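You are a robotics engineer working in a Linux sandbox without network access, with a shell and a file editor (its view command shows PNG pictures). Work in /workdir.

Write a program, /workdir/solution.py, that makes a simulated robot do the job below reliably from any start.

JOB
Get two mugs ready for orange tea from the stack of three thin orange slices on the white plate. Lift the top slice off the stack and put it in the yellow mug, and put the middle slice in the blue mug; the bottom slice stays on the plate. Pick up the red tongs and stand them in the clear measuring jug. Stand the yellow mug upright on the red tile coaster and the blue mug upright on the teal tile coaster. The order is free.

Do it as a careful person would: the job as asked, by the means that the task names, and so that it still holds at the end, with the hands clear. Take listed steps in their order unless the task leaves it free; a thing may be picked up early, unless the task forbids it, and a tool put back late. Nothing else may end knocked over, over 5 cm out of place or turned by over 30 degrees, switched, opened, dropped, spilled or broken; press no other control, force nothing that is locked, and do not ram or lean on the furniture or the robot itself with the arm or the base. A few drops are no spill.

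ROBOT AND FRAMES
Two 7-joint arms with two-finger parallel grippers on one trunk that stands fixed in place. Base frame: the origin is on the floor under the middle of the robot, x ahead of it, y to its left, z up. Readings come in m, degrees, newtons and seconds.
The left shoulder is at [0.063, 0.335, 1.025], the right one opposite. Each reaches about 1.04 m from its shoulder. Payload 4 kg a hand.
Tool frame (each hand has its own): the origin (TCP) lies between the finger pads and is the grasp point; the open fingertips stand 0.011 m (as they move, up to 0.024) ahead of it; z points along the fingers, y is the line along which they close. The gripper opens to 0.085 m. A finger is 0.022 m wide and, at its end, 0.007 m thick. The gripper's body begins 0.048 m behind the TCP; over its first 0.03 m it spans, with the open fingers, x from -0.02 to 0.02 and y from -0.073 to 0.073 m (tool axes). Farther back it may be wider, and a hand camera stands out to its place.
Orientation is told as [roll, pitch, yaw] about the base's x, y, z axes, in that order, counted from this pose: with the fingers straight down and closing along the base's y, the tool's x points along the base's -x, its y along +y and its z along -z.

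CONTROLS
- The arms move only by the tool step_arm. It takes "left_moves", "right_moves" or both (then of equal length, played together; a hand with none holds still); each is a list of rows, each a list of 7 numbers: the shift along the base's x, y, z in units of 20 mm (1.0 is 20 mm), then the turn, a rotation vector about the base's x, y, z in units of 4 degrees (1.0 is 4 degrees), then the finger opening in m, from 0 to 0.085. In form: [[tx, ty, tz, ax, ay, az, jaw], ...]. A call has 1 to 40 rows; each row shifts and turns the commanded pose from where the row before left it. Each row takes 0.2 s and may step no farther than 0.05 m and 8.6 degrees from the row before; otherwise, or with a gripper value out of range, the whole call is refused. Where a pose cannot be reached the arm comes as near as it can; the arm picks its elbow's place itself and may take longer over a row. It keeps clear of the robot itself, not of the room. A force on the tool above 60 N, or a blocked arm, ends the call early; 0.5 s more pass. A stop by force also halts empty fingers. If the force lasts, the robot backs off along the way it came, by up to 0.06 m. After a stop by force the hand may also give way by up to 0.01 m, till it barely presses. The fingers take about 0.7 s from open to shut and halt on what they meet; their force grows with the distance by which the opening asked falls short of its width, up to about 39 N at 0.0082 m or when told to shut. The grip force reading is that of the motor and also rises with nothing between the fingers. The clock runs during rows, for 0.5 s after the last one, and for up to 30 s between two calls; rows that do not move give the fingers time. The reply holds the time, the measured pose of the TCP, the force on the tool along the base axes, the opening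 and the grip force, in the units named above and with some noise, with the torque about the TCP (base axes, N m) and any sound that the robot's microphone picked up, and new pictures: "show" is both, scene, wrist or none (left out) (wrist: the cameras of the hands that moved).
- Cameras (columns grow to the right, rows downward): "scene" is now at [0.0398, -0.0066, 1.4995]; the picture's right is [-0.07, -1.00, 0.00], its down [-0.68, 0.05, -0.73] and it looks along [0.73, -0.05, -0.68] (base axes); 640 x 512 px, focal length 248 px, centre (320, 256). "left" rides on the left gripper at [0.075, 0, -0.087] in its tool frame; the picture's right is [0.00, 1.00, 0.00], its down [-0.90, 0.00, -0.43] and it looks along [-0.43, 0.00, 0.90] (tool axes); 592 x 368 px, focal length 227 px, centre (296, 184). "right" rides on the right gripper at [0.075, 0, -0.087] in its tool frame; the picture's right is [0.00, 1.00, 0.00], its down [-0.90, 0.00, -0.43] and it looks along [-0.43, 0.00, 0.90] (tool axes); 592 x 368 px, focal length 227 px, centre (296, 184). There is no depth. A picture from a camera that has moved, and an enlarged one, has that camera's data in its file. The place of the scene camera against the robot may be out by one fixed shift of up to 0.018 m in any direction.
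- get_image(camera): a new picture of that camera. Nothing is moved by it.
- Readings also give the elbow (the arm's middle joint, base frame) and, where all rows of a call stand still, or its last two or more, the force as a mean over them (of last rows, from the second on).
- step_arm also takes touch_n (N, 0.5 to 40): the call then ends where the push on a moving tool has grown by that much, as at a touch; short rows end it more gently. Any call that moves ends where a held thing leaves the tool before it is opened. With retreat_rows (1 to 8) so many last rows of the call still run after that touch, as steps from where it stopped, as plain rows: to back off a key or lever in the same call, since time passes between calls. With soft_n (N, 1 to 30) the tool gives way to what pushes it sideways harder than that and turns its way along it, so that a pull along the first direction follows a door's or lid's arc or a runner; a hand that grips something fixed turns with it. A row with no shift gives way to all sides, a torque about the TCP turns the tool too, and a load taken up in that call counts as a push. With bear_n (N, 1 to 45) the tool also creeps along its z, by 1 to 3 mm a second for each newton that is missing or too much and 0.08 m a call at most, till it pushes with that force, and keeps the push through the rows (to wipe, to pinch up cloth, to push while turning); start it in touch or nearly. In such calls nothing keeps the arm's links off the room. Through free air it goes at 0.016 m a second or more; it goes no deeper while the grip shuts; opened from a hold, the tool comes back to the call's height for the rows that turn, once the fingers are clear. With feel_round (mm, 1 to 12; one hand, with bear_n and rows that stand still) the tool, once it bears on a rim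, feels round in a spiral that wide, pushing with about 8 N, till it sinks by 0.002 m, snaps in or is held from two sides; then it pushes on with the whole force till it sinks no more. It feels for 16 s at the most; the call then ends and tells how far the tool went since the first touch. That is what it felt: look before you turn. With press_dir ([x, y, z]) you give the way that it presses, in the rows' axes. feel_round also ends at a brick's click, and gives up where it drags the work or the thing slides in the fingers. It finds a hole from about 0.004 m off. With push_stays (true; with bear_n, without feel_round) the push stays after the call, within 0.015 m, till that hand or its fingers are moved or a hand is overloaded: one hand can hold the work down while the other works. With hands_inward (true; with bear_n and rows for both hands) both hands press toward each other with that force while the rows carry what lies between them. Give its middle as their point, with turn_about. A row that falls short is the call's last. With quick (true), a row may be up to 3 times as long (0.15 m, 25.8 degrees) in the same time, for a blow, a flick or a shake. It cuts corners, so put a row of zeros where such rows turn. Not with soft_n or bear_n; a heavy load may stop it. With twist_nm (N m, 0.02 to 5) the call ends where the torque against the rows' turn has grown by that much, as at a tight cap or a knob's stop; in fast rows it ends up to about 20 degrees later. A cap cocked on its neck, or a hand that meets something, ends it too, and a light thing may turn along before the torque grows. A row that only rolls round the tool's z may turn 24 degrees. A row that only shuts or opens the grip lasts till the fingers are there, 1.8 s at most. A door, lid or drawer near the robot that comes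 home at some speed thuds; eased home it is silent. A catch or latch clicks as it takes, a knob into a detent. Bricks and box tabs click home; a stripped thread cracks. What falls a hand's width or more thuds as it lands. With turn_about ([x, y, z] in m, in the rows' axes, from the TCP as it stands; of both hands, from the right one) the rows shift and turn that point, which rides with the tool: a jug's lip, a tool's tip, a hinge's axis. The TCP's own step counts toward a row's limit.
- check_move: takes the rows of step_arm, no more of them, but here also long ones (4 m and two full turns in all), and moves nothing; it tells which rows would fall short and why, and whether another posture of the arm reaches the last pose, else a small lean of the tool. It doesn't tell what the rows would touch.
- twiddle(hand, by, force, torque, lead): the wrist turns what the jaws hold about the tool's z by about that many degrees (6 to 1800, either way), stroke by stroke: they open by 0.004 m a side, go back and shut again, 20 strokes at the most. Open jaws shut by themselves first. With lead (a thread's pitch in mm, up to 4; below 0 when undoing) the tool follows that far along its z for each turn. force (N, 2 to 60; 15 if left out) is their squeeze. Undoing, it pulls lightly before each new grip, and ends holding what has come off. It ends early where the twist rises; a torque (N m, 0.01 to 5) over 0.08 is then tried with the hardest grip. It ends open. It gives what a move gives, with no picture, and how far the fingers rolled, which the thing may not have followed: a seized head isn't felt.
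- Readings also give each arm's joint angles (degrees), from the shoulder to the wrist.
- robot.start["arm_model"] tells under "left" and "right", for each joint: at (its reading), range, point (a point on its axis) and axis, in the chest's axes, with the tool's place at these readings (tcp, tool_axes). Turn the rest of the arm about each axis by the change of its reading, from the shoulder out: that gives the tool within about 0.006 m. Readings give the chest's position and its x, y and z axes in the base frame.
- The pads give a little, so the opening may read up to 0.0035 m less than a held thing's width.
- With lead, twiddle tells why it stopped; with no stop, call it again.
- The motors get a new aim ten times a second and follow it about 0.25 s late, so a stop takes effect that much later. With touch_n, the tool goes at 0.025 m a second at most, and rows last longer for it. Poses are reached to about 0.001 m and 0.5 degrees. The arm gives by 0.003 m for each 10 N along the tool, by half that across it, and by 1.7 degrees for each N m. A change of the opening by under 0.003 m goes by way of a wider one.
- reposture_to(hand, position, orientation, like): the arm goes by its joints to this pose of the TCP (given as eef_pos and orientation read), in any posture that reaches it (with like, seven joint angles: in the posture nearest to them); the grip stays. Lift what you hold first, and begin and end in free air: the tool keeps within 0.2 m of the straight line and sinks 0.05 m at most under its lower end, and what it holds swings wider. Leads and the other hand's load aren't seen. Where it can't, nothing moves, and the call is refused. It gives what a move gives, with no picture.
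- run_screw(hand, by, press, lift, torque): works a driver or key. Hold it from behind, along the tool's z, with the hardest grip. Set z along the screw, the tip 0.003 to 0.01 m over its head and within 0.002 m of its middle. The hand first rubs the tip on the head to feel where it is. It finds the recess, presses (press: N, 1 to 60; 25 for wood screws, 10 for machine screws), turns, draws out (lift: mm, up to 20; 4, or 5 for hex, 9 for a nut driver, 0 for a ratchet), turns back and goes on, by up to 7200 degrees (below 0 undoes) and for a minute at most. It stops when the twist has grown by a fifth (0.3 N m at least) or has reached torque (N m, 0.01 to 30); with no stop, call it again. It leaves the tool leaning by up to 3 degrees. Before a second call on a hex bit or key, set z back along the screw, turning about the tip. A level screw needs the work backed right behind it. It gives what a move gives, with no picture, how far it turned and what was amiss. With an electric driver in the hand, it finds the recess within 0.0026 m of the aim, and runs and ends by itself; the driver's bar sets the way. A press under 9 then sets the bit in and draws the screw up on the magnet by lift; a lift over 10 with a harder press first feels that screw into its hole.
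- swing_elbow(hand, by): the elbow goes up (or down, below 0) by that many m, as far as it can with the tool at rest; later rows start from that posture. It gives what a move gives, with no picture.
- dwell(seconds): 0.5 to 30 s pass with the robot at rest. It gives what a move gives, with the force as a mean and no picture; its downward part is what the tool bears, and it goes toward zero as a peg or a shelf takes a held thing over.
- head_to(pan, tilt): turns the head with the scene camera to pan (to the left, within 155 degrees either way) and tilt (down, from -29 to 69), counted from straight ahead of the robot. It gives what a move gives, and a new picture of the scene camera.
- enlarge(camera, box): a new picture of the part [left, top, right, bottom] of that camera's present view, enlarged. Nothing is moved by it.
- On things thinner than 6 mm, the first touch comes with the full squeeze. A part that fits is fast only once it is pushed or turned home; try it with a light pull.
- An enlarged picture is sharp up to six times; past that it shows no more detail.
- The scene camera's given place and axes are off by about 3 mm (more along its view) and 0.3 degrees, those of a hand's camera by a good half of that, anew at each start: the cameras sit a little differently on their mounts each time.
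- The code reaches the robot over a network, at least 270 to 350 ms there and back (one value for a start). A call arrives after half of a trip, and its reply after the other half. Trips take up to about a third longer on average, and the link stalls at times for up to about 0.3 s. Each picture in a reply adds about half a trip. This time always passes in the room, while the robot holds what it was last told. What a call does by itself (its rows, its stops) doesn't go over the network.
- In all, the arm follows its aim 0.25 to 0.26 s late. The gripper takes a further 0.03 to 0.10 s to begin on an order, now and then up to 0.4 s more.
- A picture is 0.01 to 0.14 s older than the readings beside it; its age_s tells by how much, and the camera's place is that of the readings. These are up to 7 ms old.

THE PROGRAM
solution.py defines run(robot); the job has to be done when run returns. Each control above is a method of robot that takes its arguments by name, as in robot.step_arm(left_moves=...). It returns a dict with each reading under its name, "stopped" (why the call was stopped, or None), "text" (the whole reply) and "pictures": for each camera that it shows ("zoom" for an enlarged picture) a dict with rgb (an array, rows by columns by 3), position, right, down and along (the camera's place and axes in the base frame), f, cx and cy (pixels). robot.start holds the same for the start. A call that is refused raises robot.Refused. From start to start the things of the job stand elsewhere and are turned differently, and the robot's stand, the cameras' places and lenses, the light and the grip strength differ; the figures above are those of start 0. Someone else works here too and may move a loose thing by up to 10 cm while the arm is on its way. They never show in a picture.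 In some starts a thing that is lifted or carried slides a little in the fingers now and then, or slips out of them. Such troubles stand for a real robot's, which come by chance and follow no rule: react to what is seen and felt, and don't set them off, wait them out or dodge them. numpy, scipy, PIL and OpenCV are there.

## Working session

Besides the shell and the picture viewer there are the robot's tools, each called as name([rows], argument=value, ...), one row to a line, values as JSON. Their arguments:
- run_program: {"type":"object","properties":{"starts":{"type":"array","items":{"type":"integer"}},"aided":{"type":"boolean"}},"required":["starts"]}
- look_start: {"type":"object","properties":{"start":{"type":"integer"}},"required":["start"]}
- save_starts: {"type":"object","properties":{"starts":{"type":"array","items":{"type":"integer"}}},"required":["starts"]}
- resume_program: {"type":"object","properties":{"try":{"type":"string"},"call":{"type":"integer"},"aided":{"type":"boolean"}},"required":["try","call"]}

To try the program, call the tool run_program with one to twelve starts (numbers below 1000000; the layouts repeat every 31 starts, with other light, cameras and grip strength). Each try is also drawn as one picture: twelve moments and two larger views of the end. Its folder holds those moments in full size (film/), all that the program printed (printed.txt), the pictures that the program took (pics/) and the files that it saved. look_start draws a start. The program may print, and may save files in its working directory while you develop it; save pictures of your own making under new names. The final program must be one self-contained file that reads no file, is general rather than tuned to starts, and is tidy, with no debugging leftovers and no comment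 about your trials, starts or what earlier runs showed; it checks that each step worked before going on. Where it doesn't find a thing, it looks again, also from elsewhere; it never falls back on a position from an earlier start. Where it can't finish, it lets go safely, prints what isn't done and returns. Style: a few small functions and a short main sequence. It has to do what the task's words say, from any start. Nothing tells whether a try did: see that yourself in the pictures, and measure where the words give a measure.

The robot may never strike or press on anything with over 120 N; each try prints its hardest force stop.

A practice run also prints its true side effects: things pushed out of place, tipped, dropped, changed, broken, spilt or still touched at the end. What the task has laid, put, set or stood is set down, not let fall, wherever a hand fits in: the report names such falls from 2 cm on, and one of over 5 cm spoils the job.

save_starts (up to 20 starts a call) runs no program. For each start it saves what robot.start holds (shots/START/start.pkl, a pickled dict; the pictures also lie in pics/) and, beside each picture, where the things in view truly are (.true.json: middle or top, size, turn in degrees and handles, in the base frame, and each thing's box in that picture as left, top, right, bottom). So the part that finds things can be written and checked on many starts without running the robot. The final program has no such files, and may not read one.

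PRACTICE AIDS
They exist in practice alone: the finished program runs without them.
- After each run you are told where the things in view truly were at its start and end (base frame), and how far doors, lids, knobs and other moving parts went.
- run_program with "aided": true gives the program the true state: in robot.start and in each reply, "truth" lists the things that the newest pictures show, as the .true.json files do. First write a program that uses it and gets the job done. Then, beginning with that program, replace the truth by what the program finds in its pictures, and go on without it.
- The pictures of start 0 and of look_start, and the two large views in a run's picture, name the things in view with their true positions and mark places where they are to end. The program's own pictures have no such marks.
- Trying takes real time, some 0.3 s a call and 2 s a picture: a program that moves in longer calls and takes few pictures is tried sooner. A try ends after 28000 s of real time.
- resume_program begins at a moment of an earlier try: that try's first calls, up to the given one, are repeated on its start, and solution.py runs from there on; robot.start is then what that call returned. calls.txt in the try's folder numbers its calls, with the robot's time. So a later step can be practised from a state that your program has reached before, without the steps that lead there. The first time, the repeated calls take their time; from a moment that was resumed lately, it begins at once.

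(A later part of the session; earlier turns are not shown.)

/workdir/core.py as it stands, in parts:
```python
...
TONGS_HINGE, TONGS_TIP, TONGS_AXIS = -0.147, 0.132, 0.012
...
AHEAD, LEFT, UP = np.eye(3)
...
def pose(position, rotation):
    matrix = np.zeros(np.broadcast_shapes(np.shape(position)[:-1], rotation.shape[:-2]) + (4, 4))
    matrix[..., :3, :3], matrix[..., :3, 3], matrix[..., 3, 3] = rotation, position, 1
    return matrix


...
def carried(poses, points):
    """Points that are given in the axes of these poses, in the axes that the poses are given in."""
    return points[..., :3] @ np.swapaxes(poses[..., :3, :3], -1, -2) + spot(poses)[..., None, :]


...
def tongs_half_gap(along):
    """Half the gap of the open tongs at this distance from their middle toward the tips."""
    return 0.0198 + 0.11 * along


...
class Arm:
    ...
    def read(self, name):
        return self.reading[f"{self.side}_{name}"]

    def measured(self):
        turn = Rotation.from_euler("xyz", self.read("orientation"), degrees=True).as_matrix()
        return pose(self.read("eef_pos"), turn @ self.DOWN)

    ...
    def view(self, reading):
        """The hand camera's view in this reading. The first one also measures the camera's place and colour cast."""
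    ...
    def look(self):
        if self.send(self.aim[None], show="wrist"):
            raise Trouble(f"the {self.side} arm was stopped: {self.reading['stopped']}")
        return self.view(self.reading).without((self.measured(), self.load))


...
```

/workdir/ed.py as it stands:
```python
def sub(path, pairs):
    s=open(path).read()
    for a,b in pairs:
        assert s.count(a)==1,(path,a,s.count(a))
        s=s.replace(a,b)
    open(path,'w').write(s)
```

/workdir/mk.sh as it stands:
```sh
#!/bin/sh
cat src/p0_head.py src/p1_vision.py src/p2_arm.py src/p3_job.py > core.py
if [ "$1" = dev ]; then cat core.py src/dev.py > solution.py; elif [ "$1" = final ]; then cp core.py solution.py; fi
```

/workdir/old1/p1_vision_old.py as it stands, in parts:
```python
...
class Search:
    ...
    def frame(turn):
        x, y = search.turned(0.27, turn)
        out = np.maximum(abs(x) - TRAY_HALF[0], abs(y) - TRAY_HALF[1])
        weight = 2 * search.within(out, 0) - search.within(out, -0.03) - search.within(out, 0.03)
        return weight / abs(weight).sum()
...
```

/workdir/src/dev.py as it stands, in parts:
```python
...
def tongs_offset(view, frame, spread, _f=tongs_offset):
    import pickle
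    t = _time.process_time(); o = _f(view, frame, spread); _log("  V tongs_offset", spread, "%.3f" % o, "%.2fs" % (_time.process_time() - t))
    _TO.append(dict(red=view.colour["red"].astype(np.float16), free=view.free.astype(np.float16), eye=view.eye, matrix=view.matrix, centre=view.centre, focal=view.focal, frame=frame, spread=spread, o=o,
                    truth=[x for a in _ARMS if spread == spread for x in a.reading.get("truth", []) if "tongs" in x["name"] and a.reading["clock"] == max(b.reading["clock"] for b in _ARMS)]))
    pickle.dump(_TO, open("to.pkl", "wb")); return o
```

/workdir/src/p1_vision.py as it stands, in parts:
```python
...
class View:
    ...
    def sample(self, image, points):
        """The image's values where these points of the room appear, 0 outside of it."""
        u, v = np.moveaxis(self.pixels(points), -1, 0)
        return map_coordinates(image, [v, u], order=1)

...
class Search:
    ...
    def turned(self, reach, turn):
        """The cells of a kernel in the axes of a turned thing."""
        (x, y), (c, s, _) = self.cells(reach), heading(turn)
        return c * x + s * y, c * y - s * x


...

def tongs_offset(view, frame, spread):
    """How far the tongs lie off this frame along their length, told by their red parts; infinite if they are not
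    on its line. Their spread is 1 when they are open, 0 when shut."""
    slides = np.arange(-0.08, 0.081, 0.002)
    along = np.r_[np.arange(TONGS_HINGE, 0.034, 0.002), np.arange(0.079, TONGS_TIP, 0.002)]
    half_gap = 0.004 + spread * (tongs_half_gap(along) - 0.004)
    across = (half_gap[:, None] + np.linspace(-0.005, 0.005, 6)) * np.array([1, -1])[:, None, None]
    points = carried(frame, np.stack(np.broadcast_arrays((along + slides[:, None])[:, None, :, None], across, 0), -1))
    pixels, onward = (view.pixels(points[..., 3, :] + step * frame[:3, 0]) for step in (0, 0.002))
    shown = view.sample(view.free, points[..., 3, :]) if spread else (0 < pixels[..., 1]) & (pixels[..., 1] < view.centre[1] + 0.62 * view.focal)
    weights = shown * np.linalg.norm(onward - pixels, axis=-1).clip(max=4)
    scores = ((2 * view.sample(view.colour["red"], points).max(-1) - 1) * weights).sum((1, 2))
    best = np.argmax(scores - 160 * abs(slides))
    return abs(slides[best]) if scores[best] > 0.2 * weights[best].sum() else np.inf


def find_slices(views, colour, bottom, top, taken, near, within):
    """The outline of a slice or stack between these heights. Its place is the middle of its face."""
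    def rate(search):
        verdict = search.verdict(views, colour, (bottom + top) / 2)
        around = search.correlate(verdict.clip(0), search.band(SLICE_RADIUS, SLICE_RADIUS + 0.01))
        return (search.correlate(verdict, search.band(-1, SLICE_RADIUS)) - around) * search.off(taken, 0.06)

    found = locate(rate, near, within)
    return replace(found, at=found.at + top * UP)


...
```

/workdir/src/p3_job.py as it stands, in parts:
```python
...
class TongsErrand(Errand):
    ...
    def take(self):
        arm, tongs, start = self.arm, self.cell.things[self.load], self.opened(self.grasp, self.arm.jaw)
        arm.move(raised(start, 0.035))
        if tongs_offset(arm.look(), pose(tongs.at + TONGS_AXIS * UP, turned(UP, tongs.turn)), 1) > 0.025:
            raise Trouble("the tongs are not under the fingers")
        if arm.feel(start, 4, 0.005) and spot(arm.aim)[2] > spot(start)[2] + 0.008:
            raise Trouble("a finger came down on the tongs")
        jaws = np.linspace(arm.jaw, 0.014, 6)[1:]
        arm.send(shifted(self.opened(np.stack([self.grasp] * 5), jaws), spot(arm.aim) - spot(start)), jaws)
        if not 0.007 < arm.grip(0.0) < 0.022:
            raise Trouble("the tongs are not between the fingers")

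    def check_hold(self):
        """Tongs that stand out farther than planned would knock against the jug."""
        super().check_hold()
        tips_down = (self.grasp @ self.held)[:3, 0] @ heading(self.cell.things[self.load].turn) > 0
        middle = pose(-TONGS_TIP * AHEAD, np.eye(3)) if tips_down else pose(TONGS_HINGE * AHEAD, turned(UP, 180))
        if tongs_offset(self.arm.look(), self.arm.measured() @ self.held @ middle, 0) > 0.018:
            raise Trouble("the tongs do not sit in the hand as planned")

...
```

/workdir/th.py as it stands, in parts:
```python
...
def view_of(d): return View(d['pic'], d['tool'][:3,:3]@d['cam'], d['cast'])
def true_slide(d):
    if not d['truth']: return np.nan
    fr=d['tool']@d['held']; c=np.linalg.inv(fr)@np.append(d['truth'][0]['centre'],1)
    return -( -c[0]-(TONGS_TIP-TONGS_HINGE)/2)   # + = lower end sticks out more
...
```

```bash
cd /workdir && cat > th2.py <<'E'
from th import *
import inspect
src=inspect.getsource(tongs_offset).replace("return abs(slides[best]) if scores[best] > 0.2 * weights[best].sum() else np.inf","return slides[best], scores[best]/weights[best].sum()")
exec(src)
out=[]
for d in D:
    if d['tag']=='down': continue
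    v=view_of(d); middle = pose(-TONGS_TIP * AHEAD, np.eye(3)) if d['end']>0 else pose(TONGS_HINGE * AHEAD, turned(UP, 180))
    t=true_slide(d)
    s,m=tongs_offset(v,d['tool']@d['held']@pose(t*AHEAD,np.eye(3))@middle,0)
    out.append("%s%s%s %.0f %.2f"%(d['run'],d['tag'][0],'T' if d['end']>0 else 'H',1000*s,m))
print(' | '.join(out))
E
python3 th2.py
```

```text
101lH -4 0.97 | 101wH -6 0.99 | 101lH -6 0.93 | 101lH -6 0.97 | 101wH -6 0.94 | 101lH -8 0.99 | 104lT -6 -0.12 | 104lT -4 0.92 | 104wT -4 0.92 | 104lT -4 0.00 | 107lT -6 0.41 | 107wT -6 0.50 | 107lT -18 0.50 | 93lT 0 0.97 | 93wT -2 0.98 | 93lT 0 0.89 | 93lT -4 0.99 | 93wT -6 0.97 | 93lT 0 0.92 | 94lT 36 0.77 | 94wT 38 0.95 | 94lT -6 0.49 | 94lH 0 0.94 | 94wH 0 0.95 | 94lT -6 0.06 | 96lH -4 0.96 | 96lT -8 0.80 | 96wT -6 0.82 | 98lH 0 0.86 | 98wH -2 0.86 | 98lH -6 0.96 | 98lH -4 1.00 | 98wH -6 0.99 | 98lH -6 0.96 | 99lH -4 0.98 | 99wH -4 1.00 | 99lH -8 0.98 | 99lH -4 0.86 | 99wH -4 0.85
```

```bash
cd /workdir && python3 - <<'E'
import re
s=open('src/p1_vision.py').read()
a=s.index('def tongs_offset'); b=s.index('def find_slices')
s=s[:a]+'''def fit_tongs(view, frame, spread):
    """From close by: how far the tongs lie off this frame along their length, and how well their red parts match
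    there. Their spread is 1 when they are open, 0 when they are shut."""
    slides = np.arange(-0.08, 0.081, 0.002)
    along = np.r_[TONGS_HINGE:-0.122:0.002, -0.11:0.034:0.002, 0.079:TONGS_TIP:0.002]
    half_gap = 0.004 + spread * (tongs_half_gap(along) - 0.004)
    across = np.multiply.outer((1, -1), half_gap[:, None] + np.linspace(-0.005, 0.005, 7))
    points = carried(frame, np.stack(np.broadcast_arrays(np.add.outer(slides, along)[:, None, :, None], across, 0), -1))
    past_palm = np.ones_like(view.free)
    past_palm[int(view.centre[1] + 0.62 * view.focal):] = 0
    pixels, onward = (view.pixels(points[..., 3, :] + step * frame[:3, 0]) for step in (0, 0.002))
    weights = view.sample(past_palm, points[..., 3, :]) * np.linalg.norm(onward - pixels, axis=-1).clip(max=4)
    scores = ((2 * view.sample(view.colour["red"], points).max(-1) - 1) * weights).sum((1, 2))
    best = np.argmax(scores - 160 * abs(slides))
    return abs(slides[best]), scores[best] / max(weights[best].sum(), 1)


'''+s[b:]
open('src/p1_vision.py','w').write(s)
from ed import sub
sub('src/p3_job.py',[('''        if tongs_offset(arm.look(), pose(tongs.at + TONGS_AXIS * UP, turned(UP, tongs.turn)), 1) > 0.025:
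''','''        offset, match = fit_tongs(arm.look(), pose(tongs.at + TONGS_AXIS * UP, turned(UP, tongs.turn)), 1)
        if offset > 0.025 or match < 0.1:
'''),('''        if tongs_offset(self.arm.look(), self.arm.measured() @ self.held @ middle, 0) > 0.018:''','''        if fit_tongs(self.arm.look(), self.arm.measured() @ self.held @ middle, 0)[0] > 0.018:''')])
s=open('src/dev.py').read().replace('tongs_offset','fit_tongs').replace('"%.3f" % o, "%.2fs"','"%.3f m%.2f" % o, "%.2fs"')
open('src/dev.py','w').write(s)
E
./mk.sh dev; cat > th2.py <<'E'
from th import *
out=[]
for d in D:
    if d['tag']=='down': continue
    v=view_of(d); middle = pose(-TONGS_TIP * AHEAD, np.eye(3)) if d['end']>0 else pose(TONGS_HINGE * AHEAD, turned(UP, 180))
    t=true_slide(d)
    s,m=fit_tongs(v,d['tool']@d['held']@pose(t*AHEAD,np.eye(3))@middle,0)
    s2,m2=fit_tongs(v,d['tool']@d['held']@middle,0)
    out.append("%s%s%s %.0f %.2f (%.0f/%.0f)"%(d['run'],d['tag'][0],'T' if d['end']>0 else 'H',1000*s,m,1000*t,1000*s2))
print(' | '.join(out))
E
python3 th2.py
```

```text
101lH 4 0.99 (-9/4) | 101wH 6 0.99 (-8/4) | 101lH 6 0.96 (35/42) | 101lH 4 0.99 (-37/32) | 101wH 4 0.96 (-37/32) | 101lH 8 0.99 (21/28) | 104lT 6 -0.22 (47/34) | 104lT 4 0.95 (-21/26) | 104wT 4 0.96 (-21/26) | 104lT 10 0.01 (33/22) | 107lT 6 0.66 (-1/6) | 107wT 4 0.70 (-1/6) | 107lT 18 0.45 (40/22) | 93lT 0 0.98 (6/6) | 93wT 2 1.00 (6/4) | 93lT 8 0.98 (47/38) | 93lT 4 1.00 (-23/28) | 93wT 4 1.00 (-23/28) | 93lT 0 0.95 (30/30) | 94lT 0 0.78 (-19/20) | 94wT 0 0.89 (-20/12) | 94lT 6 0.43 (33/28) | 94lH 0 0.96 (-7/6) | 94wH 0 0.96 (-7/6) | 94lT 14 0.08 (47/32) | 96lH 4 0.98 (21/24) | 96lT 0 0.99 (8/8) | 96wT 2 0.91 (9/12) | 98lH 14 0.99 (-40/26) | 98wH 12 0.97 (-39/26) | 98lH 4 0.99 (16/20) | 98lH 2 0.99 (-9/6) | 98wH 4 1.00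 (-8/4) | 98lH 6 0.99 (35/40) | 99lH 4 0.99 (-3/0) | 99wH 4 1.00 (-4/0) | 99lH 6 0.99 (36/42) | 99lH 12 0.99 (-39/28) | 99wH 12 0.99 (-38/28)
```

```bash
cd /workdir && ./mk.sh dev && cat >> solution.py <<'E'

_ne = next_errand
def next_errand(errands): return _ne(errands[-1:])
E
python3 -c "import solution"
```

```text
(no output)
```

run_program(starts=[96,99,104,107,67,75,97,100,102,103,105,108], aided=true)

```text
start 96: the program ran to its end; ended at 121 s after 36 calls; force stops 0; side effects: none; picture: runs/032_start96/film.png
truly, at the start (base frame, m): orange slice middle [0.56, -0.389, 0.9], turned 90.0 degrees; mug middle [0.547, 0.017, 0.92], turned 112.0 degrees; orange slice middle [0.56, -0.389, 0.892], turned 90.0 degrees; mug middle [0.51, -0.17, 0.92], turned -164.0 degrees; tongs middle [0.599, 0.273, 0.89], turned 108.0 degrees; measuring jug middle [0.455, 0.406, 0.947], turned 87.0 degrees; tile coaster middle [0.699, 0.003, 0.879], turned 84.0 degrees; tile coaster middle [0.845, -0.304, 0.879], turned -95.0 degrees
truly, at the end (base frame, m): orange slice middle [0.56, -0.389, 0.9], turned 90.0 degrees; mug middle [0.547, 0.017, 0.92], turned 112.0 degrees; orange slice middle [0.56, -0.389, 0.892], turned 90.0 degrees; mug middle [0.51, -0.17, 0.92], turned -164.0 degrees; tongs middle [0.441, 0.431, 1.015], turned 87.0 degrees; measuring jug middle [0.455, 0.406, 0.947], turned 87.0 degrees; tile coaster middle [0.699, 0.003, 0.879], turned 84.0 degrees; tile coaster middle [0.845, -0.304, 0.879], turned -95.0 degrees; coffee bag middle [0.62, -0.94, 0.937], turned 75.0 degrees; repellent bottle middle [0.58, 0.685, 0.953], turned 16.0 degrees; candle jar lid middle [0.675, 0.67, 0.97], turned 90.0 degrees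; hand gel bottle middle [0.585, 0.61, 0.975], turned -18.0 degrees; citronella candle jar middle [0.675, 0.67, 0.925], turned 90.0 degrees; tea tin lid middle [0.652, 0.59, 0.948], turned 90.0 degrees; tea tin middle [0.652, 0.59, 0.914], turned 90.0 degrees; rattan tray middle [0.72, 0.64, 0.902], turned -180.0 degrees
truly, parts that move: linen top drawer slides from 0 (shut) to 425 (open) mm: 0 at the start, 0 to 0 on the way, 0 at the end
Not done: a slice in the yellow mug, a slice in the blue mug, the blue mug on the teal coaster, the yellow mug on the red coaster

start 99: the program ran to its end; ended at 123 s after 36 calls; force stops 0; side effects: none; picture: runs/032_start99/film.png
truly, at the start (base frame, m): orange slice middle [0.56, -0.461, 0.9], turned 90.0 degrees; mug middle [0.511, -0.053, 0.92], turned -70.0 degrees; orange slice middle [0.56, -0.461, 0.892], turned 90.0 degrees; mug middle [0.477, -0.231, 0.92], turned -44.0 degrees; tongs middle [0.748, 0.238, 0.89], turned 177.0 degrees; measuring jug middle [0.52, 0.135, 0.947], turned -89.0 degrees; tile coaster middle [0.677, -0.241, 0.879], turned 55.0 degrees; tile coaster middle [0.844, -0.119, 0.879], turned 34.0 degrees
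truly, at the end (base frame, m): orange slice middle [0.56, -0.461, 0.9], turned 90.0 degrees; mug middle [0.511, -0.053, 0.92], turned -70.0 degrees; orange slice middle [0.56, -0.461, 0.892], turned 90.0 degrees; mug middle [0.477, -0.231, 0.92], turned -44.0 degrees; tongs middle [0.537, 0.12, 1.006], turned -87.0 degrees; measuring jug middle [0.52, 0.136, 0.947], turned -89.0 degrees; tile coaster middle [0.677, -0.241, 0.879], turned 55.0 degrees; tile coaster middle [0.844, -0.119, 0.879], turned 34.0 degrees; coffee bag middle [0.62, -0.99, 0.937], turned 75.0 degrees; repellent bottle middle [0.58, 0.635, 0.953], turned 16.0 degrees; candle jar lid middle [0.675, 0.62, 0.97], turned 90.0 degrees; hand gel bottle middle [0.585, 0.56, 0.975], turned -18.0 degrees; citronella candle jar middle [0.675, 0.62, 0.925], turned 90.0 degrees; tea tin lid middle [0.652, 0.54, 0.948], turned 90.0 degrees
Not done: a slice in the yellow mug, a slice in the blue mug, the blue mug on the teal coaster, the yellow mug on the red coaster

start 104: the program ran to its end; ended at 126 s after 36 calls; force stops 0; side effects: none; picture: runs/032_start104/film.png
truly, at the start (base frame, m): orange slice middle [0.652, -0.36, 0.9], turned 90.0 degrees; mug middle [0.468, 0.12, 0.92], turned -163.0 degrees; orange slice middle [0.652, -0.36, 0.892], turned 90.0 degrees; mug middle [0.553, -0.1, 0.92], turned 128.0 degrees; tongs middle [0.792, 0.147, 0.89], turned 95.0 degrees; measuring jug middle [0.57, 0.299, 0.947], turned -137.0 degrees; tile coaster middle [0.897, 0.127, 0.879], turned 106.0 degrees; tile coaster middle [0.93, -0.009, 0.879], turned -56.0 degrees
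truly, at the end (base frame, m): orange slice middle [0.652, -0.36, 0.9], turned 90.0 degrees; mug middle [0.468, 0.12, 0.92], turned -163.0 degrees; orange slice middle [0.652, -0.36, 0.892], turned 90.0 degrees; mug middle [0.553, -0.1, 0.92], turned 128.0 degrees; tongs middle [0.619, 0.293, 1.014], turned -41.0 degrees; measuring jug middle [0.57, 0.299, 0.947], turned -137.0 degrees; tile coaster middle [0.897, 0.127, 0.879], turned 106.0 degrees; tile coaster middle [0.93, -0.009, 0.879], turned -56.0 degrees; coffee bag middle [0.62, -0.99, 0.937], turned 75.0 degrees; repellent bottle middle [0.58, 0.635, 0.953], turned 16.0 degrees; candle jar lid middle [0.675, 0.62, 0.97], turned 90.0 degrees; hand gel bottle middle [0.585, 0.56, 0.975], turned -18.0 degrees; citronella candle jar middle [0.675, 0.62, 0.925], turned 90.0 degrees; tea tin lid middle [0.652, 0.54, 0.948], turned 90.0 degrees
truly, parts that move: plate drawer slides from 0 (shut) to 425 (open) mm: 0 at the start, 0 to 0 on the way, 0 at the end; linen top drawer slides from 0 (shut) to 425 (open) mm: 0 at the start, 0 to 0 on the way, 0 at the end
Not done: a slice in the yellow mug, a slice in the blue mug, the blue mug on the teal coaster, the yellow mug on the red coaster

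start 107: the program ran to its end; ended at 238 s after 71 calls; force stops 0; side effects: none; picture: runs/032_start107/film.png
truly, at the start (base frame, m): orange slice middle [0.717, -0.41, 0.9], turned 90.0 degrees; mug middle [0.511, -0.016, 0.92], turned -24.0 degrees; orange slice middle [0.717, -0.41, 0.892], turned 90.0 degrees; mug middle [0.674, -0.111, 0.92], turned 89.0 degrees; tongs middle [0.891, 0.092, 0.89], turned -69.0 degrees; measuring jug middle [0.653, 0.292, 0.947], turned 58.0 degrees; tile coaster middle [0.708, 0.081, 0.879], turned 91.0 degrees; tile coaster middle [0.944, -0.138, 0.879], turned 144.0 degrees
truly, at the end (base frame, m): orange slice middle [0.717, -0.41, 0.9], turned 90.0 degrees; mug middle [0.511, -0.016, 0.92], turned -24.0 degrees; orange slice middle [0.717, -0.41, 0.892], turned 90.0 degrees; mug middle [0.674, -0.111, 0.92], turned 89.0 degrees; tongs middle [0.6, 0.298, 1.011], turned -125.0 degrees; measuring jug middle [0.573, 0.288, 0.947], turned 57.0 degrees; tile coaster middle [0.708, 0.081, 0.879], turned 91.0 degrees; tile coaster middle [0.944, -0.138, 0.879], turned 144.0 degrees; coffee bag middle [0.62, -1.04, 0.937], turned 75.0 degrees; repellent bottle middle [0.58, 0.585, 0.953], turned 16.0 degrees; candle jar lid middle [0.675, 0.57, 0.97], turned 90.0 degrees; hand gel bottle middle [0.585, 0.51, 0.975], turned -18.0 degrees; citronella candle jar middle [0.675, 0.57, 0.925], turned 90.0 degrees
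Trouble: the jug is not under the tongs.
Not done: a slice in the yellow mug, a slice in the blue mug, the blue mug on the teal coaster, the yellow mug on the red coaster

start 67: the program ran to its end; ended at 119 s after 36 calls; force stops 0; side effects: none; picture: runs/032_start67/film.png
truly, at the start (base frame, m): orange slice middle [0.498, -0.31, 0.9], turned 90.0 degrees; mug middle [0.5, 0.131, 0.92], turned -93.0 degrees; orange slice middle [0.498, -0.31, 0.892], turned 90.0 degrees; mug middle [0.435, -0.032, 0.92], turned -93.0 degrees; tongs middle [0.749, 0.283, 0.89], turned -159.0 degrees; measuring jug middle [0.478, 0.328, 0.947], turned -54.0 degrees; tile coaster middle [0.806, -0.075, 0.879], turned 175.0 degrees; tile coaster middle [0.741, -0.233, 0.879], turned -92.0 degrees; orange slice middle [0.498, -0.31, 0.884], turned 90.0 degrees; fruit plate middle [0.515, -0.28, 0.884], turned 90.0 degrees
truly, at the end (base frame, m): orange slice middle [0.498, -0.31, 0.9], turned 90.0 degrees; mug middle [0.5, 0.131, 0.92], turned -93.0 degrees; orange slice middle [0.498, -0.31, 0.892], turned 90.0 degrees; mug middle [0.435, -0.032, 0.92], turned -93.0 degrees; tongs middle [0.49, 0.313, 1.006], turned -77.0 degrees; measuring jug middle [0.477, 0.329, 0.947], turned -54.0 degrees; tile coaster middle [0.806, -0.075, 0.879], turned 175.0 degrees; tile coaster middle [0.741, -0.233, 0.879], turned -92.0 degrees; coffee bag middle [0.62, -0.94, 0.937], turned 75.0 degrees; repellent bottle middle [0.58, 0.685, 0.953], turned 16.0 degrees; candle jar lid middle [0.675, 0.67, 0.97], turned 90.0 degrees; hand gel bottle middle [0.585, 0.61, 0.975], turned -18.0 degrees; citronella candle jar middle [0.675, 0.67, 0.925], turned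 90.0 degrees; tea tin lid middle [0.652, 0.59, 0.948], turned 90.0 degrees; tea tin middle [0.652, 0.59, 0.914], turned 90.0 degrees; rattan tray middle [0.72, 0.64, 0.902], turned -180.0 degrees
truly, parts that move: linen top drawer slides from 0 (shut) to 425 (open) mm: 0 at the start, 0 to 0 on the way, 0 at the end
Not done: a slice in the yellow mug, a slice in the blue mug, the yellow mug on the red coaster, the blue mug on the teal coaster

start 75: the program ran to its end; ended at 233 s after 73 calls; force stops 0; side effects: none; picture: runs/032_start75/film.png
truly, at the start (base frame, m): orange slice middle [0.494, -0.41, 0.9], turned 90.0 degrees; mug middle [0.473, 0.079, 0.92], turned -127.0 degrees; orange slice middle [0.494, -0.41, 0.892], turned 90.0 degrees; mug middle [0.446, -0.142, 0.92], turned -93.0 degrees; tongs middle [0.669, 0.25, 0.89], turned -69.0 degrees; measuring jug middle [0.481, 0.281, 0.947], turned -138.0 degrees; tile coaster middle [0.755, 0.038, 0.879], turned -124.0 degrees; tile coaster middle [0.567, -0.096, 0.879], turned 178.0 degrees; fruit plate middle [0.511, -0.38, 0.884], turned 90.0 degrees; orange slice middle [0.494, -0.41, 0.884], turned 90.0 degrees
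truly, at the end (base frame, m): orange slice middle [0.494, -0.41, 0.9], turned 90.0 degrees; mug middle [0.473, 0.079, 0.92], turned -127.0 degrees; orange slice middle [0.494, -0.41, 0.892], turned 90.0 degrees; mug middle [0.446, -0.142, 0.92], turned -93.0 degrees; tongs middle [0.474, 0.253, 1.013], turned 46.0 degrees; measuring jug middle [0.484, 0.281, 0.947], turned -136.0 degrees; tile coaster middle [0.755, 0.038, 0.879], turned -124.0 degrees; tile coaster middle [0.567, -0.096, 0.879], turned 178.0 degrees; coffee bag middle [0.62, -1.04, 0.937], turned 75.0 degrees; repellent bottle middle [0.58, 0.585, 0.953], turned 16.0 degrees; candle jar lid middle [0.675, 0.57, 0.97], turned 90.0 degrees; hand gel bottle middle [0.585, 0.51, 0.975], turned -18.0 degrees; citronella candle jar middle [0.675, 0.57, 0.925], turned 90.0 degrees
Trouble: the tongs do not come down on the jug's floor.
Not done: a slice in the yellow mug, a slice in the blue mug, the yellow mug on the red coaster, the blue mug on the teal coaster

start 97: the program ran to its end; ended at 125 s after 36 calls; force stops 0; side effects: none; picture: runs/032_start97/film.png
truly, at the start (base frame, m): orange slice middle [0.698, -0.46, 0.9], turned 90.0 degrees; mug middle [0.597, -0.015, 0.92], turned 71.0 degrees; orange slice middle [0.698, -0.46, 0.892], turned 90.0 degrees; mug middle [0.624, -0.163, 0.92], turned 170.0 degrees; tongs middle [0.983, 0.226, 0.89], turned -146.0 degrees; measuring jug middle [0.515, 0.227, 0.947], turned -108.0 degrees; tile coaster middle [0.932, -0.098, 0.879], turned 156.0 degrees; tile coaster middle [0.978, -0.225, 0.879], turned -97.0 degrees
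truly, at the end (base frame, m): orange slice middle [0.698, -0.46, 0.9], turned 90.0 degrees; mug middle [0.597, -0.015, 0.92], turned 71.0 degrees; orange slice middle [0.698, -0.46, 0.892], turned 90.0 degrees; mug middle [0.624, -0.163, 0.92], turned 170.0 degrees; tongs middle [0.484, 0.228, 1.009], turned -132.0 degrees; measuring jug middle [0.515, 0.227, 0.947], turned -108.0 degrees; tile coaster middle [0.932, -0.098, 0.879], turned 156.0 degrees; tile coaster middle [0.978, -0.225, 0.879], turned -97.0 degrees; coffee bag middle [0.62, -1.09, 0.937], turned 75.0 degrees; repellent bottle middle [0.58, 0.535, 0.953], turned 16.0 degrees; candle jar lid middle [0.675, 0.52, 0.97], turned 90.0 degrees
Not done: a slice in the yellow mug, a slice in the blue mug, the blue mug on the teal coaster, the yellow mug on the red coaster

start 100: the program ran to its end; ended at 119 s after 36 calls; force stops 0; side effects: none; picture: runs/032_start100/film.png
truly, at the start (base frame, m): orange slice middle [0.56, -0.452, 0.9], turned 90.0 degrees; mug middle [0.454, 0.057, 0.92], turned 14.0 degrees; orange slice middle [0.56, -0.452, 0.892], turned 90.0 degrees; mug middle [0.507, -0.169, 0.92], turned -131.0 degrees; tongs middle [0.64, -0.043, 0.89], turned 177.0 degrees; measuring jug middle [0.54, 0.382, 0.947], turned -91.0 degrees; tile coaster middle [0.734, 0.064, 0.879], turned 170.0 degrees; tile coaster middle [0.681, -0.18, 0.879], turned -4.0 degrees
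truly, at the end (base frame, m): orange slice middle [0.56, -0.452, 0.9], turned 90.0 degrees; mug middle [0.454, 0.057, 0.92], turned 14.0 degrees; orange slice middle [0.56, -0.452, 0.892], turned 90.0 degrees; mug middle [0.507, -0.169, 0.92], turned -131.0 degrees; tongs middle [0.566, 0.362, 1.016], turned -70.0 degrees; measuring jug middle [0.54, 0.382, 0.947], turned -91.0 degrees; tile coaster middle [0.734, 0.064, 0.879], turned 170.0 degrees; tile coaster middle [0.681, -0.18, 0.879], turned -4.0 degrees; coffee bag middle [0.62, -0.94, 0.937], turned 75.0 degrees; repellent bottle middle [0.58, 0.685, 0.953], turned 16.0 degrees; candle jar lid middle [0.675, 0.67, 0.97], turned 90.0 degrees; hand gel bottle middle [0.585, 0.61, 0.975], turned -18.0 degrees; citronella candle jar middle [0.675, 0.67, 0.925], turned 90.0 degrees; tea tin lid middle [0.652, 0.59, 0.948], turned 90.0 degrees; tea tin middle [0.652, 0.59, 0.914], turned 90.0 degrees; rattan tray middle [0.72, 0.64, 0.902], turned -180.0 degrees
truly, parts that move: plate drawer slides from 0 (shut) to 425 (open) mm: 0 at the start, 0 to 0 on the way, 0 at the end
Not done: a slice in the yellow mug, a slice in the blue mug, the yellow mug on the red coaster, the blue mug on the teal coaster

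start 102: the program ran to its end; ended at 193 s after 59 calls; force stops 0; side effects: none; picture: runs/032_start102/film.png
truly, at the start (base frame, m): orange slice middle [0.56, -0.264, 0.9], turned 90.0 degrees; mug middle [0.506, 0.269, 0.92], turned 176.0 degrees; orange slice middle [0.56, -0.264, 0.892], turned 90.0 degrees; mug middle [0.502, 0.018, 0.92], turned -17.0 degrees; tongs middle [0.735, 0.322, 0.89], turned 5.0 degrees; measuring jug middle [0.474, 0.435, 0.947], turned 90.0 degrees; tile coaster middle [0.857, -0.066, 0.879], turned -50.0 degrees; tile coaster middle [0.798, 0.098, 0.879], turned 37.0 degrees; fruit plate middle [0.577, -0.234, 0.884], turned 90.0 degrees; orange slice middle [0.56, -0.264, 0.884], turned 90.0 degrees
truly, at the end (base frame, m): orange slice middle [0.56, -0.264, 0.9], turned 90.0 degrees; mug middle [0.506, 0.269, 0.92], turned 176.0 degrees; orange slice middle [0.56, -0.264, 0.892], turned 90.0 degrees; mug middle [0.502, 0.018, 0.92], turned -17.0 degrees; tongs middle [0.492, 0.457, 1.009], turned -92.0 degrees; measuring jug middle [0.474, 0.435, 0.947], turned 90.0 degrees; tile coaster middle [0.857, -0.066, 0.879], turned -50.0 degrees; tile coaster middle [0.798, 0.098, 0.879], turned 37.0 degrees; coffee bag middle [0.62, -0.94, 0.937], turned 75.0 degrees; repellent bottle middle [0.58, 0.685, 0.953], turned 16.0 degrees; candle jar lid middle [0.675, 0.67, 0.97], turned 90.0 degrees; hand gel bottle middle [0.585, 0.61, 0.975], turned -18.0 degrees; citronella candle jar middle [0.675, 0.67, 0.925], turned 90.0 degrees; tea tin lid middle [0.652, 0.59, 0.948], turned 90.0 degrees; tea tin middle [0.652, 0.59, 0.914], turned 90.0 degrees; rattan tray middle [0.72, 0.64, 0.902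], turned -180.0 degrees
truly, parts that move: linen top drawer slides from 0 (shut) to 425 (open) mm: 0 at the start, 0 to 0 on the way, 0 at the end
Trouble: the tongs are not under the fingers.
Not done: a slice in the yellow mug, a slice in the blue mug, the yellow mug on the red coaster, the blue mug on the teal coaster

start 103: the program ran to its end; ended at 125 s after 36 calls; force stops 0; side effects: none; picture: runs/032_start103/film.png
truly, at the start (base frame, m): orange slice middle [0.56, -0.48, 0.9], turned 90.0 degrees; mug middle [0.549, 0.06, 0.92], turned -167.0 degrees; orange slice middle [0.56, -0.48, 0.892], turned 90.0 degrees; mug middle [0.542, -0.278, 0.92], turned -170.0 degrees; tongs middle [0.739, 0.147, 0.89], turned -47.0 degrees; measuring jug middle [0.503, 0.266, 0.947], turned 70.0 degrees; tile coaster middle [0.611, -0.125, 0.879], turned -93.0 degrees; tile coaster middle [0.769, -0.468, 0.879], turned 156.0 degrees
truly, at the end (base frame, m): orange slice middle [0.56, -0.48, 0.9], turned 90.0 degrees; mug middle [0.549, 0.06, 0.92], turned -167.0 degrees; orange slice middle [0.56, -0.48, 0.892], turned 90.0 degrees; mug middle [0.542, -0.278, 0.92], turned -170.0 degrees; tongs middle [0.532, 0.274, 1.009], turned -123.0 degrees; measuring jug middle [0.503, 0.265, 0.947], turned 70.0 degrees; tile coaster middle [0.611, -0.125, 0.879], turned -93.0 degrees; tile coaster middle [0.769, -0.468, 0.879], turned 156.0 degrees; coffee bag middle [0.62, -1.04, 0.937], turned 75.0 degrees; repellent bottle middle [0.58, 0.585, 0.953], turned 16.0 degrees; candle jar lid middle [0.675, 0.57, 0.97], turned 90.0 degrees; hand gel bottle middle [0.585, 0.51, 0.975], turned -18.0 degrees; citronella candle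 jar middle [0.675, 0.57, 0.925], turned 90.0 degrees
truly, parts that move: linen top drawer slides from 0 (shut) to 425 (open) mm: 0 at the start, 0 to 0 on the way, 0 at the end
Not done: a slice in the yellow mug, a slice in the blue mug, the blue mug on the teal coaster, the yellow mug on the red coaster

start 105: the program ran to its end; ended at 126 s after 36 calls; force stops 0; side effects: none; picture: runs/032_start105/film.png
truly, at the start (base frame, m): orange slice middle [0.515, -0.36, 0.9], turned 90.0 degrees; mug middle [0.478, 0.141, 0.92], turned -89.0 degrees; orange slice middle [0.515, -0.36, 0.892], turned 90.0 degrees; mug middle [0.543, -0.09, 0.92], turned -162.0 degrees; tongs middle [0.731, 0.268, 0.89], turned -53.0 degrees; measuring jug middle [0.47, 0.345, 0.947], turned -110.0 degrees; tile coaster middle [0.843, 0.063, 0.879], turned -4.0 degrees; tile coaster middle [0.768, -0.114, 0.879], turned 76.0 degrees
truly, at the end (base frame, m): orange slice middle [0.515, -0.36, 0.9], turned 90.0 degrees; mug middle [0.478, 0.141, 0.92], turned -89.0 degrees; orange slice middle [0.515, -0.36, 0.892], turned 90.0 degrees; mug middle [0.543, -0.09, 0.92], turned -162.0 degrees; tongs middle [0.473, 0.317, 1.011], turned 60.0 degrees; measuring jug middle [0.47, 0.345, 0.947], turned -110.0 degrees; tile coaster middle [0.843, 0.063, 0.879], turned -4.0 degrees; tile coaster middle [0.768, -0.114, 0.879], turned 76.0 degrees; coffee bag middle [0.62, -0.99, 0.937], turned 75.0 degrees; repellent bottle middle [0.58, 0.635, 0.953], turned 16.0 degrees; candle jar lid middle [0.675, 0.62, 0.97], turned 90.0 degrees; hand gel bottle middle [0.585, 0.56, 0.975], turned -18.0 degrees; citronella candle jar middle [0.675, 0.62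, 0.925], turned 90.0 degrees; tea tin lid middle [0.652, 0.54, 0.948], turned 90.0 degrees
truly, parts that move: linen top drawer slides from 0 (shut) to 425 (open) mm: 0 at the start, 0 to 0 on the way, 0 at the end
Not done: a slice in the yellow mug, a slice in the blue mug, the yellow mug on the red coaster, the blue mug on the teal coaster

start 108: the program ran to its end; ended at 125 s after 36 calls; force stops 0; side effects: none; picture: runs/032_start108/film.png
truly, at the start (base frame, m): orange slice middle [0.56, -0.332, 0.9], turned 90.0 degrees; mug middle [0.532, 0.154, 0.92], turned -7.0 degrees; orange slice middle [0.56, -0.332, 0.892], turned 90.0 degrees; mug middle [0.446, -0.081, 0.92], turned -87.0 degrees; tongs middle [0.718, 0.426, 0.89], turned 107.0 degrees; measuring jug middle [0.517, 0.408, 0.947], turned -71.0 degrees; tile coaster middle [0.77, 0.092, 0.879], turned -48.0 degrees; tile coaster middle [0.857, -0.055, 0.879], turned -162.0 degrees; fruit plate middle [0.577, -0.302, 0.884], turned 90.0 degrees; orange slice middle [0.56, -0.332, 0.884], turned 90.0 degrees
truly, at the end (base frame, m): orange slice middle [0.56, -0.332, 0.9], turned 90.0 degrees; mug middle [0.532, 0.154, 0.92], turned -7.0 degrees; orange slice middle [0.56, -0.332, 0.892], turned 90.0 degrees; mug middle [0.446, -0.081, 0.92], turned -87.0 degrees; tongs middle [0.479, 0.393, 1.02], turned -120.0 degrees; measuring jug middle [0.517, 0.408, 0.947], turned -71.0 degrees; tile coaster middle [0.77, 0.092, 0.879], turned -48.0 degrees; tile coaster middle [0.857, -0.055, 0.879], turned -162.0 degrees; repellent bottle middle [0.58, 0.735, 0.953], turned 16.0 degrees; coffee bag middle [0.62, -0.89, 0.937], turned 75.0 degrees; candle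 jar lid middle [0.675, 0.72, 0.97], turned 90.0 degrees; hand gel bottle middle [0.585, 0.66, 0.975], turned -18.0 degrees; citronella candle jar middle [0.675, 0.72, 0.925], turned 90.0 degrees; tea tin lid middle [0.652, 0.64, 0.948], turned 90.0 degrees; tea tin middle [0.652, 0.64, 0.914], turned 90.0 degrees; rattan tray middle [0.72, 0.69, 0.902], turned -180.0 degrees
Not done: a slice in the yellow mug, a slice in the blue mug, the blue mug on the teal coaster, the yellow mug on the red coaster
```

```bash
cd /workdir; for r in runs/032*; do echo -n "${r#runs/032_} "; grep "V fit_tongs" $r/log.txt | awk '{printf "%s:%s,%s ", $3,$4,$5}'; grep -A1 " enlarge" $r/log.txt | grep "F jug" | awk '{printf "| jug %s %s%s%s", $(NF-4), $(NF-3), ",", $(NF-2)}'; echo; done; python3 lg.py 032_start75 13 34; python3 lg.py 032_start107 19 30;  python3 lg.py 032_start102 10 16
```

```text
start100 1:0.002,m0.92 0:0.000,m0.99 0:0.002,m0.98 | jug m0.35 d[-13.0,-12.0
start102 1:0.080,m-0.56 1:0.000,m0.93 0:0.006,m1.00 0:0.006,m1.00 | jug m0.38 d[-13.5,-9.5
start103 1:0.002,m0.95 0:0.010,m1.00 0:0.012,m0.99 | jug m0.35 d[-15.5,-6.5
start104 1:0.000,m0.92 0:0.002,m0.59 0:0.002,m0.87 | jug m0.34 d[-17.0,-4.0
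start105 1:0.000,m0.99 0:0.006,m0.99 0:0.006,m1.00 
start107 1:0.012,m0.90 0:0.006,m0.70 0:0.006,m0.83 1:0.002,m1.00 0:0.006,m1.00 0:0.006,m1.00 | jug m0.36 d[-84.0,-10.0| jug m0.34 d[-8.0,-1.0
start108 1:0.004,m1.00 0:0.006,m0.98 0:0.002,m0.96 | jug m0.21 d[-8.5,-13.0
start67 1:0.002,m0.96 0:0.004,m0.99 0:0.004,m1.00 | jug m0.32 d[-8.5,-1.5
start75 1:0.002,m0.93 0:0.004,m1.00 0:0.000,m0.95 1:0.002,m0.98 0:0.004,m0.99 0:0.004,m1.00 | jug m0.13 d[55.5,-76.0| jug m0.13 d[120.0,27.5
start96 1:0.006,m0.92 0:0.000,m0.99 0:0.000,m0.98 | jug m0.35 d[-11.0,0.0
start97 1:0.004,m0.93 0:0.010,m0.60 0:0.010,m0.52 | jug m0.35 d[-10.5,-6.5
start99 1:0.004,m0.94 0:0.002,m0.99 0:0.002,m0.99 | jug m0.25 d[-17.0,-4.5
13 t55 l 5 [0.64 0.289 0.94 ] err [0.1 0.2 -0.9] jaw 0.064 w 0.0645 g 0 F [0 0 1]
14 t56 l 1 look [0.64 0.289 0.94 ] err [0.2 0.2 -0.5] jaw 0.064 w 0.0645 g 0 F [-0 1 0]
 V fit_tongs 1 0.002 m0.93 0.03s
15 t59 l 8 touch [0.639 0.29 0.905] err [-0.6 0.8 -1.0] jaw 0.064 w 0.0645 g 0 F [-0 -0 -1]
16 t62 l 5 [0.639 0.289 0.906] err [-0.5 0.5 0.1] jaw 0.014 w 0.0155 g 6 F [0 -1 2]
 T tongs [0.655, 0.244, 0.89] yaw -76.0 tilt 0 [0.875, 0.905] tool [42.2 0.4 28.0]
17 t63 l 2 [0.639 0.289 0.906] err [-0.5 0.5 0.2] jaw 0.000 w 0.0131 g 37 F [0 -0 3]
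 T tongs [0.653, 0.244, 0.89] yaw -77.0 tilt 0 [0.875, 0.905] tool [41.5 2.4 27.9]
18 t66 l 6 [0.639 0.29 0.945] err [0.0 1.1 -1.1] jaw 0.000 w 0.0131 g 35 F [0 -0 0]
 T tongs [0.653, 0.244, 0.922] yaw -78.0 tilt 12 [0.879, 0.964] tool [40.1 2.6 34.6]
19 t67 l 1 look [0.639 0.29 0.946] err [-0.2 0.9 -0.4] jaw 0.000 w 0.0131 g 35 F [-0 -0 -1]
 V fit_tongs 0 0.004 m1.00 0.03s
 PLACE [0.449 0.247 1.046] az45 t92 xaz45 0.0s
20 t71 l 14 [0.55 0.184 1.101] err [-0.8 0.2 0.3] jaw 0.000 w 0.0131 g 35 F [-1 0 -1]
 T tongs [0.563, 0.181, 1.048] yaw -76.0 tilt 76 [0.912, 1.184] tool [37.9 2.3 38.6]
21 t72 l 1 look [0.551 0.184 1.1 ] err [-0.6 0.2 -0.2] jaw 0.000 w 0.0131 g 35 F [0 0 -1]
 V fit_tongs 0 0.000 m0.95 0.03s
22 t73 l 1 look [0.551 0.184 1.1 ] err [-0.6 0.2 -0.1] jaw 0.000 w 0.0131 g 35 F [0 0 -2]
 F jug [0.492 0.2925 0.875 ] -21 m0.27 d[1.0 3.0 0.0] 0.1s
 F jug [0.492 0.2925 0.875 ] -21 m0.27 d[1.0 3.0 0.0] 0.1s
 PLACE [0.449 0.247 1.046] az45 t92 xaz45 0.0s
23 t78 l 18 [0.448 0.248 1.223] err [-0.6 1.0 -0.8] jaw 0.000 w 0.0131 g 35 F [-0 0 -1]
 T tongs [0.475, 0.278, 1.187] yaw 59.0 tilt 123 [1.064, 1.309] tool [37.3 1.8 38.6]
24 t0 enlarge None
 F jug [0.5465 0.2135 0.875 ] -99 m0.13 d[55.5 -76.0 0.0] 0.1s
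25 t82 l 40 touch [0.448 0.249 1.162] err [-1.2 2.9 135.5] jaw 0.000 w 0.0131 g 35 F [-0 -0 -2] TOUCH r15
 T tongs [0.476, 0.279, 1.126] yaw 59.0 tilt 123 [1.004, 1.248] tool [37.7 1.2 39.0]
 T measuring jug [0.484, 0.281, 0.947] yaw -135.0 tilt 0 [0.875, 1.02] dist 0.22
26 t84 l 6 [0.449 0.247 1.224] err [-0.2 -0.1 -0.2] jaw 0.000 w 0.0131 g 35 F [-0 0 -2]
 T tongs [0.476, 0.277, 1.187] yaw 58.0 tilt 123 [1.065, 1.31] tool [37.9 1.8 39.1]
TROUBLE the tongs do not come down on the jug's floor
27 t91 l 27 [0.641 0.288 0.945] err [1.6 -0.6 -0.8] jaw 0.000 w 0.0131 g 35 F [-0 1 -1]
 T tongs [0.656, 0.242, 0.921] yaw -78.0 tilt 13 [0.875, 0.967] tool [40.7 2.0 35.6]
28 t92 l 18 touch [0.64 0.289 0.942] err [2.1 -0.8 45.8] jaw 0.000 w 0.0131 g 35 F [0 -0 -2] TOUCH r3
 T tongs [0.655, 0.243, 0.919] yaw -77.0 tilt 12 [0.875, 0.963] tool [40.3 1.9 35.0]
29 t94 l 2 [0.64 0.288 0.942] err [0.4 -0.2 0.3] jaw 0.085 w 0.0848 g 0 F [-0 0 0]
 T tongs [0.669, 0.255, 0.89] yaw -69.0 tilt 0 [0.875, 0.905] tool [26.0 -14.9 61.5]
30 t98 l 14 [0.629 0.322 1.067] err [0.9 1.0 -0.3] jaw 0.085 w 0.0848 g 0 F [-0 -0 0]
31 t99 l 1 [0.629 0.322 1.067] err [0.9 0.8 -0.5] jaw 0.085 w 0.0848 g 0 F [1 1 0]
32 t104 l 21 [0.5 0.851 1.22 ] err [0.2 1.2 0.4] jaw 0.085 w 0.0848 g 0 F [-1 -0 -1]
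END False
19 t64 l 1 look [0.856 0.135 0.946] err [2.0 -1.0 -0.4] jaw 0.000 w 0.0132 g 22 F [0 0 -1]
 V fit_tongs 0 0.006 m0.70 0.03s
 PLACE [0.668 0.288 1.071] az15 t28 xaz15 0.0s
20 t70 l 23 [0.58 0.179 1.248] err [1.3 -0.1 -0.4] jaw 0.000 w 0.0132 g 22 F [0 0 -1]
 T tongs [0.582, 0.181, 1.192] yaw 171.0 tilt 74 [1.057, 1.327] tool [-24.7 -1.8 50.5]
21 t71 l 1 look [0.58 0.179 1.248] err [1.3 -0.2 -0.5] jaw 0.000 w 0.0132 g 22 F [0 -1 -2]
 V fit_tongs 0 0.006 m0.83 0.04s
22 t72 l 1 look [0.58 0.179 1.248] err [1.3 -0.2 -0.5] jaw 0.000 w 0.0132 g 22 F [0 -1 -2]
 F blue mug [ 0.6725 -0.1285 0.875 ] 88 m0.75 d[-0.5 0.0 0.0] 0.1s
 F red coaster [0.705 0.082 0.875] 2 m0.41 d[-2.0 1.0 0.0] 0.1s
 F teal coaster [ 0.94 -0.135 0.875] 54 m0.82 d[-3.0 0.0 0.0] 0.1s
 F plate [ 0.733 -0.372 0.875] 0 m0.47 d[0.0 3.0 0.0] 0.0s
 F jug [0.562 0.274 0.875] 57 m0.24 d[-79.0 -6.5 0.0] 0.1s
 PLACE [0.668 0.288 1.071] az15 t28 xaz15 0.0s
23 t76 l 10 [0.668 0.287 1.25 ] err [0.1 -0.4 1.6] jaw 0.000 w 0.0132 g 22 F [-1 -1 -2]
 T tongs [0.669, 0.29, 1.194] yaw 170.0 tilt 73 [1.059, 1.329] tool [-24.5 -2.4 50.6]
24 t0 enlarge None
 F jug [0.557 0.2705 0.875 ] -126 m0.36 d[-84.0 -10.0 0.0] 0.1s
TROUBLE the jug is not under the tongs
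25 t84 l 30 [0.855 0.135 0.946] err [0.1 -1.0 -0.4] jaw 0.000 w 0.0132 g 22 F [0 -0 -2]
 T tongs [0.876, 0.083, 0.924] yaw -77.0 tilt 9 [0.896, 0.952] tool [-24.2 -1.8 54.8]
26 t88 l 18 touch [0.856 0.136 0.91 ] err [0.3 -1.2 13.6] jaw 0.000 w 0.0132 g 22 F [-0 0 1] TOUCH r15
 T tongs [0.876, 0.084, 0.89] yaw -77.0 tilt 9 [0.869, 0.912] tool [-24.7 -2.0 53.7]
27 t90 l 2 [0.855 0.136 0.91 ] err [-0.5 0.0 0.1] jaw 0.085 w 0.0853 g 0 F [-0 -0 -1]
 T tongs [0.895, 0.091, 0.89] yaw -68.0 tilt 0 [0.875, 0.905] tool [-22.9 18.7 56.0]
28 t94 l 14 [0.808 0.217 1. ] err [-0.9 -0.5 0.0] jaw 0.085 w 0.0853 g 0 F [0 0 0]
29 t96 l 6 [0.811 0.217 1.06 ] err [1.4 -0.5 -0.3] jaw 0.085 w 0.0853 g 0 F [1 0 -0]
30 t102 l 22 [0.499 0.85 1.221] err [-0.7 -0.1 0.8] jaw 0.085 w 0.0853 g 0 F [1 -0 0]
END False
10 t42 l 1 look [0.659 0.302 1.06 ] err [-3.1 -0.8 -0.5] jaw 0.064 w 0.0645 g 0 F [-0 0 -1]
 F teal coaster [0.798 0.1 0.875] 38 m0.92 d[0.0 2.0 0.0] 0.0s
 F tongs [0.7386 0.3088 0.875 ] 5 m0.88 d[-1.8 -1.9 0.0] 0.1s
 PLAN left 2.33 [0.69 0.304 0.906] az5 t25 xaz5 0.4s
11 t48 l 16 touch [0.664 0.302 0.989] err [-0.2 -0.1 -0.8] jaw 0.064 w 0.0645 g 0 F [0 -0 -0]
12 t48 l 1 look [0.664 0.302 0.989] err [-0.1 -0.1 -0.4] jaw 0.064 w 0.0645 g 0 F [-0 -0 -1]
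 F teal coaster [0.798 0.101 0.875] 38 m0.92 d[0.0 1.0 0.0] 0.0s
 F tongs [0.7371 0.3088 0.875 ] 5 m0.92 d[-1.6 -0.1 0.0] 0.1s
 PLAN left 2.28 [0.688 0.304 0.906] az5 t25 xaz5 0.3s
13 t51 l 5 [0.689 0.304 0.941] err [0.4 -0.4 0.4] jaw 0.064 w 0.0645 g 0 F [0 0 -0]
 T tongs [0.691, 0.358, 0.89] yaw 5.0 tilt 0 [0.875, 0.905] tool [-15.4 -53.6 49.5]
14 t52 l 1 look [0.689 0.304 0.941] err [0.3 -0.2 0.5] jaw 0.064 w 0.0645 g 0 F [-0 0 1]
 V fit_tongs 1 0.080 m-0.56 0.03s
TROUBLE the tongs are not under the fingers
15 t54 l 2 [0.689 0.304 0.941] err [0.3 -0.2 0.5] jaw 0.085 w 0.0852 g 0 F [0 0 0]
16 t58 l 14 [0.634 0.3 1.059] err [0.8 0.5 0.2] jaw 0.085 w 0.0852 g 0 F [-1 0 0]
```

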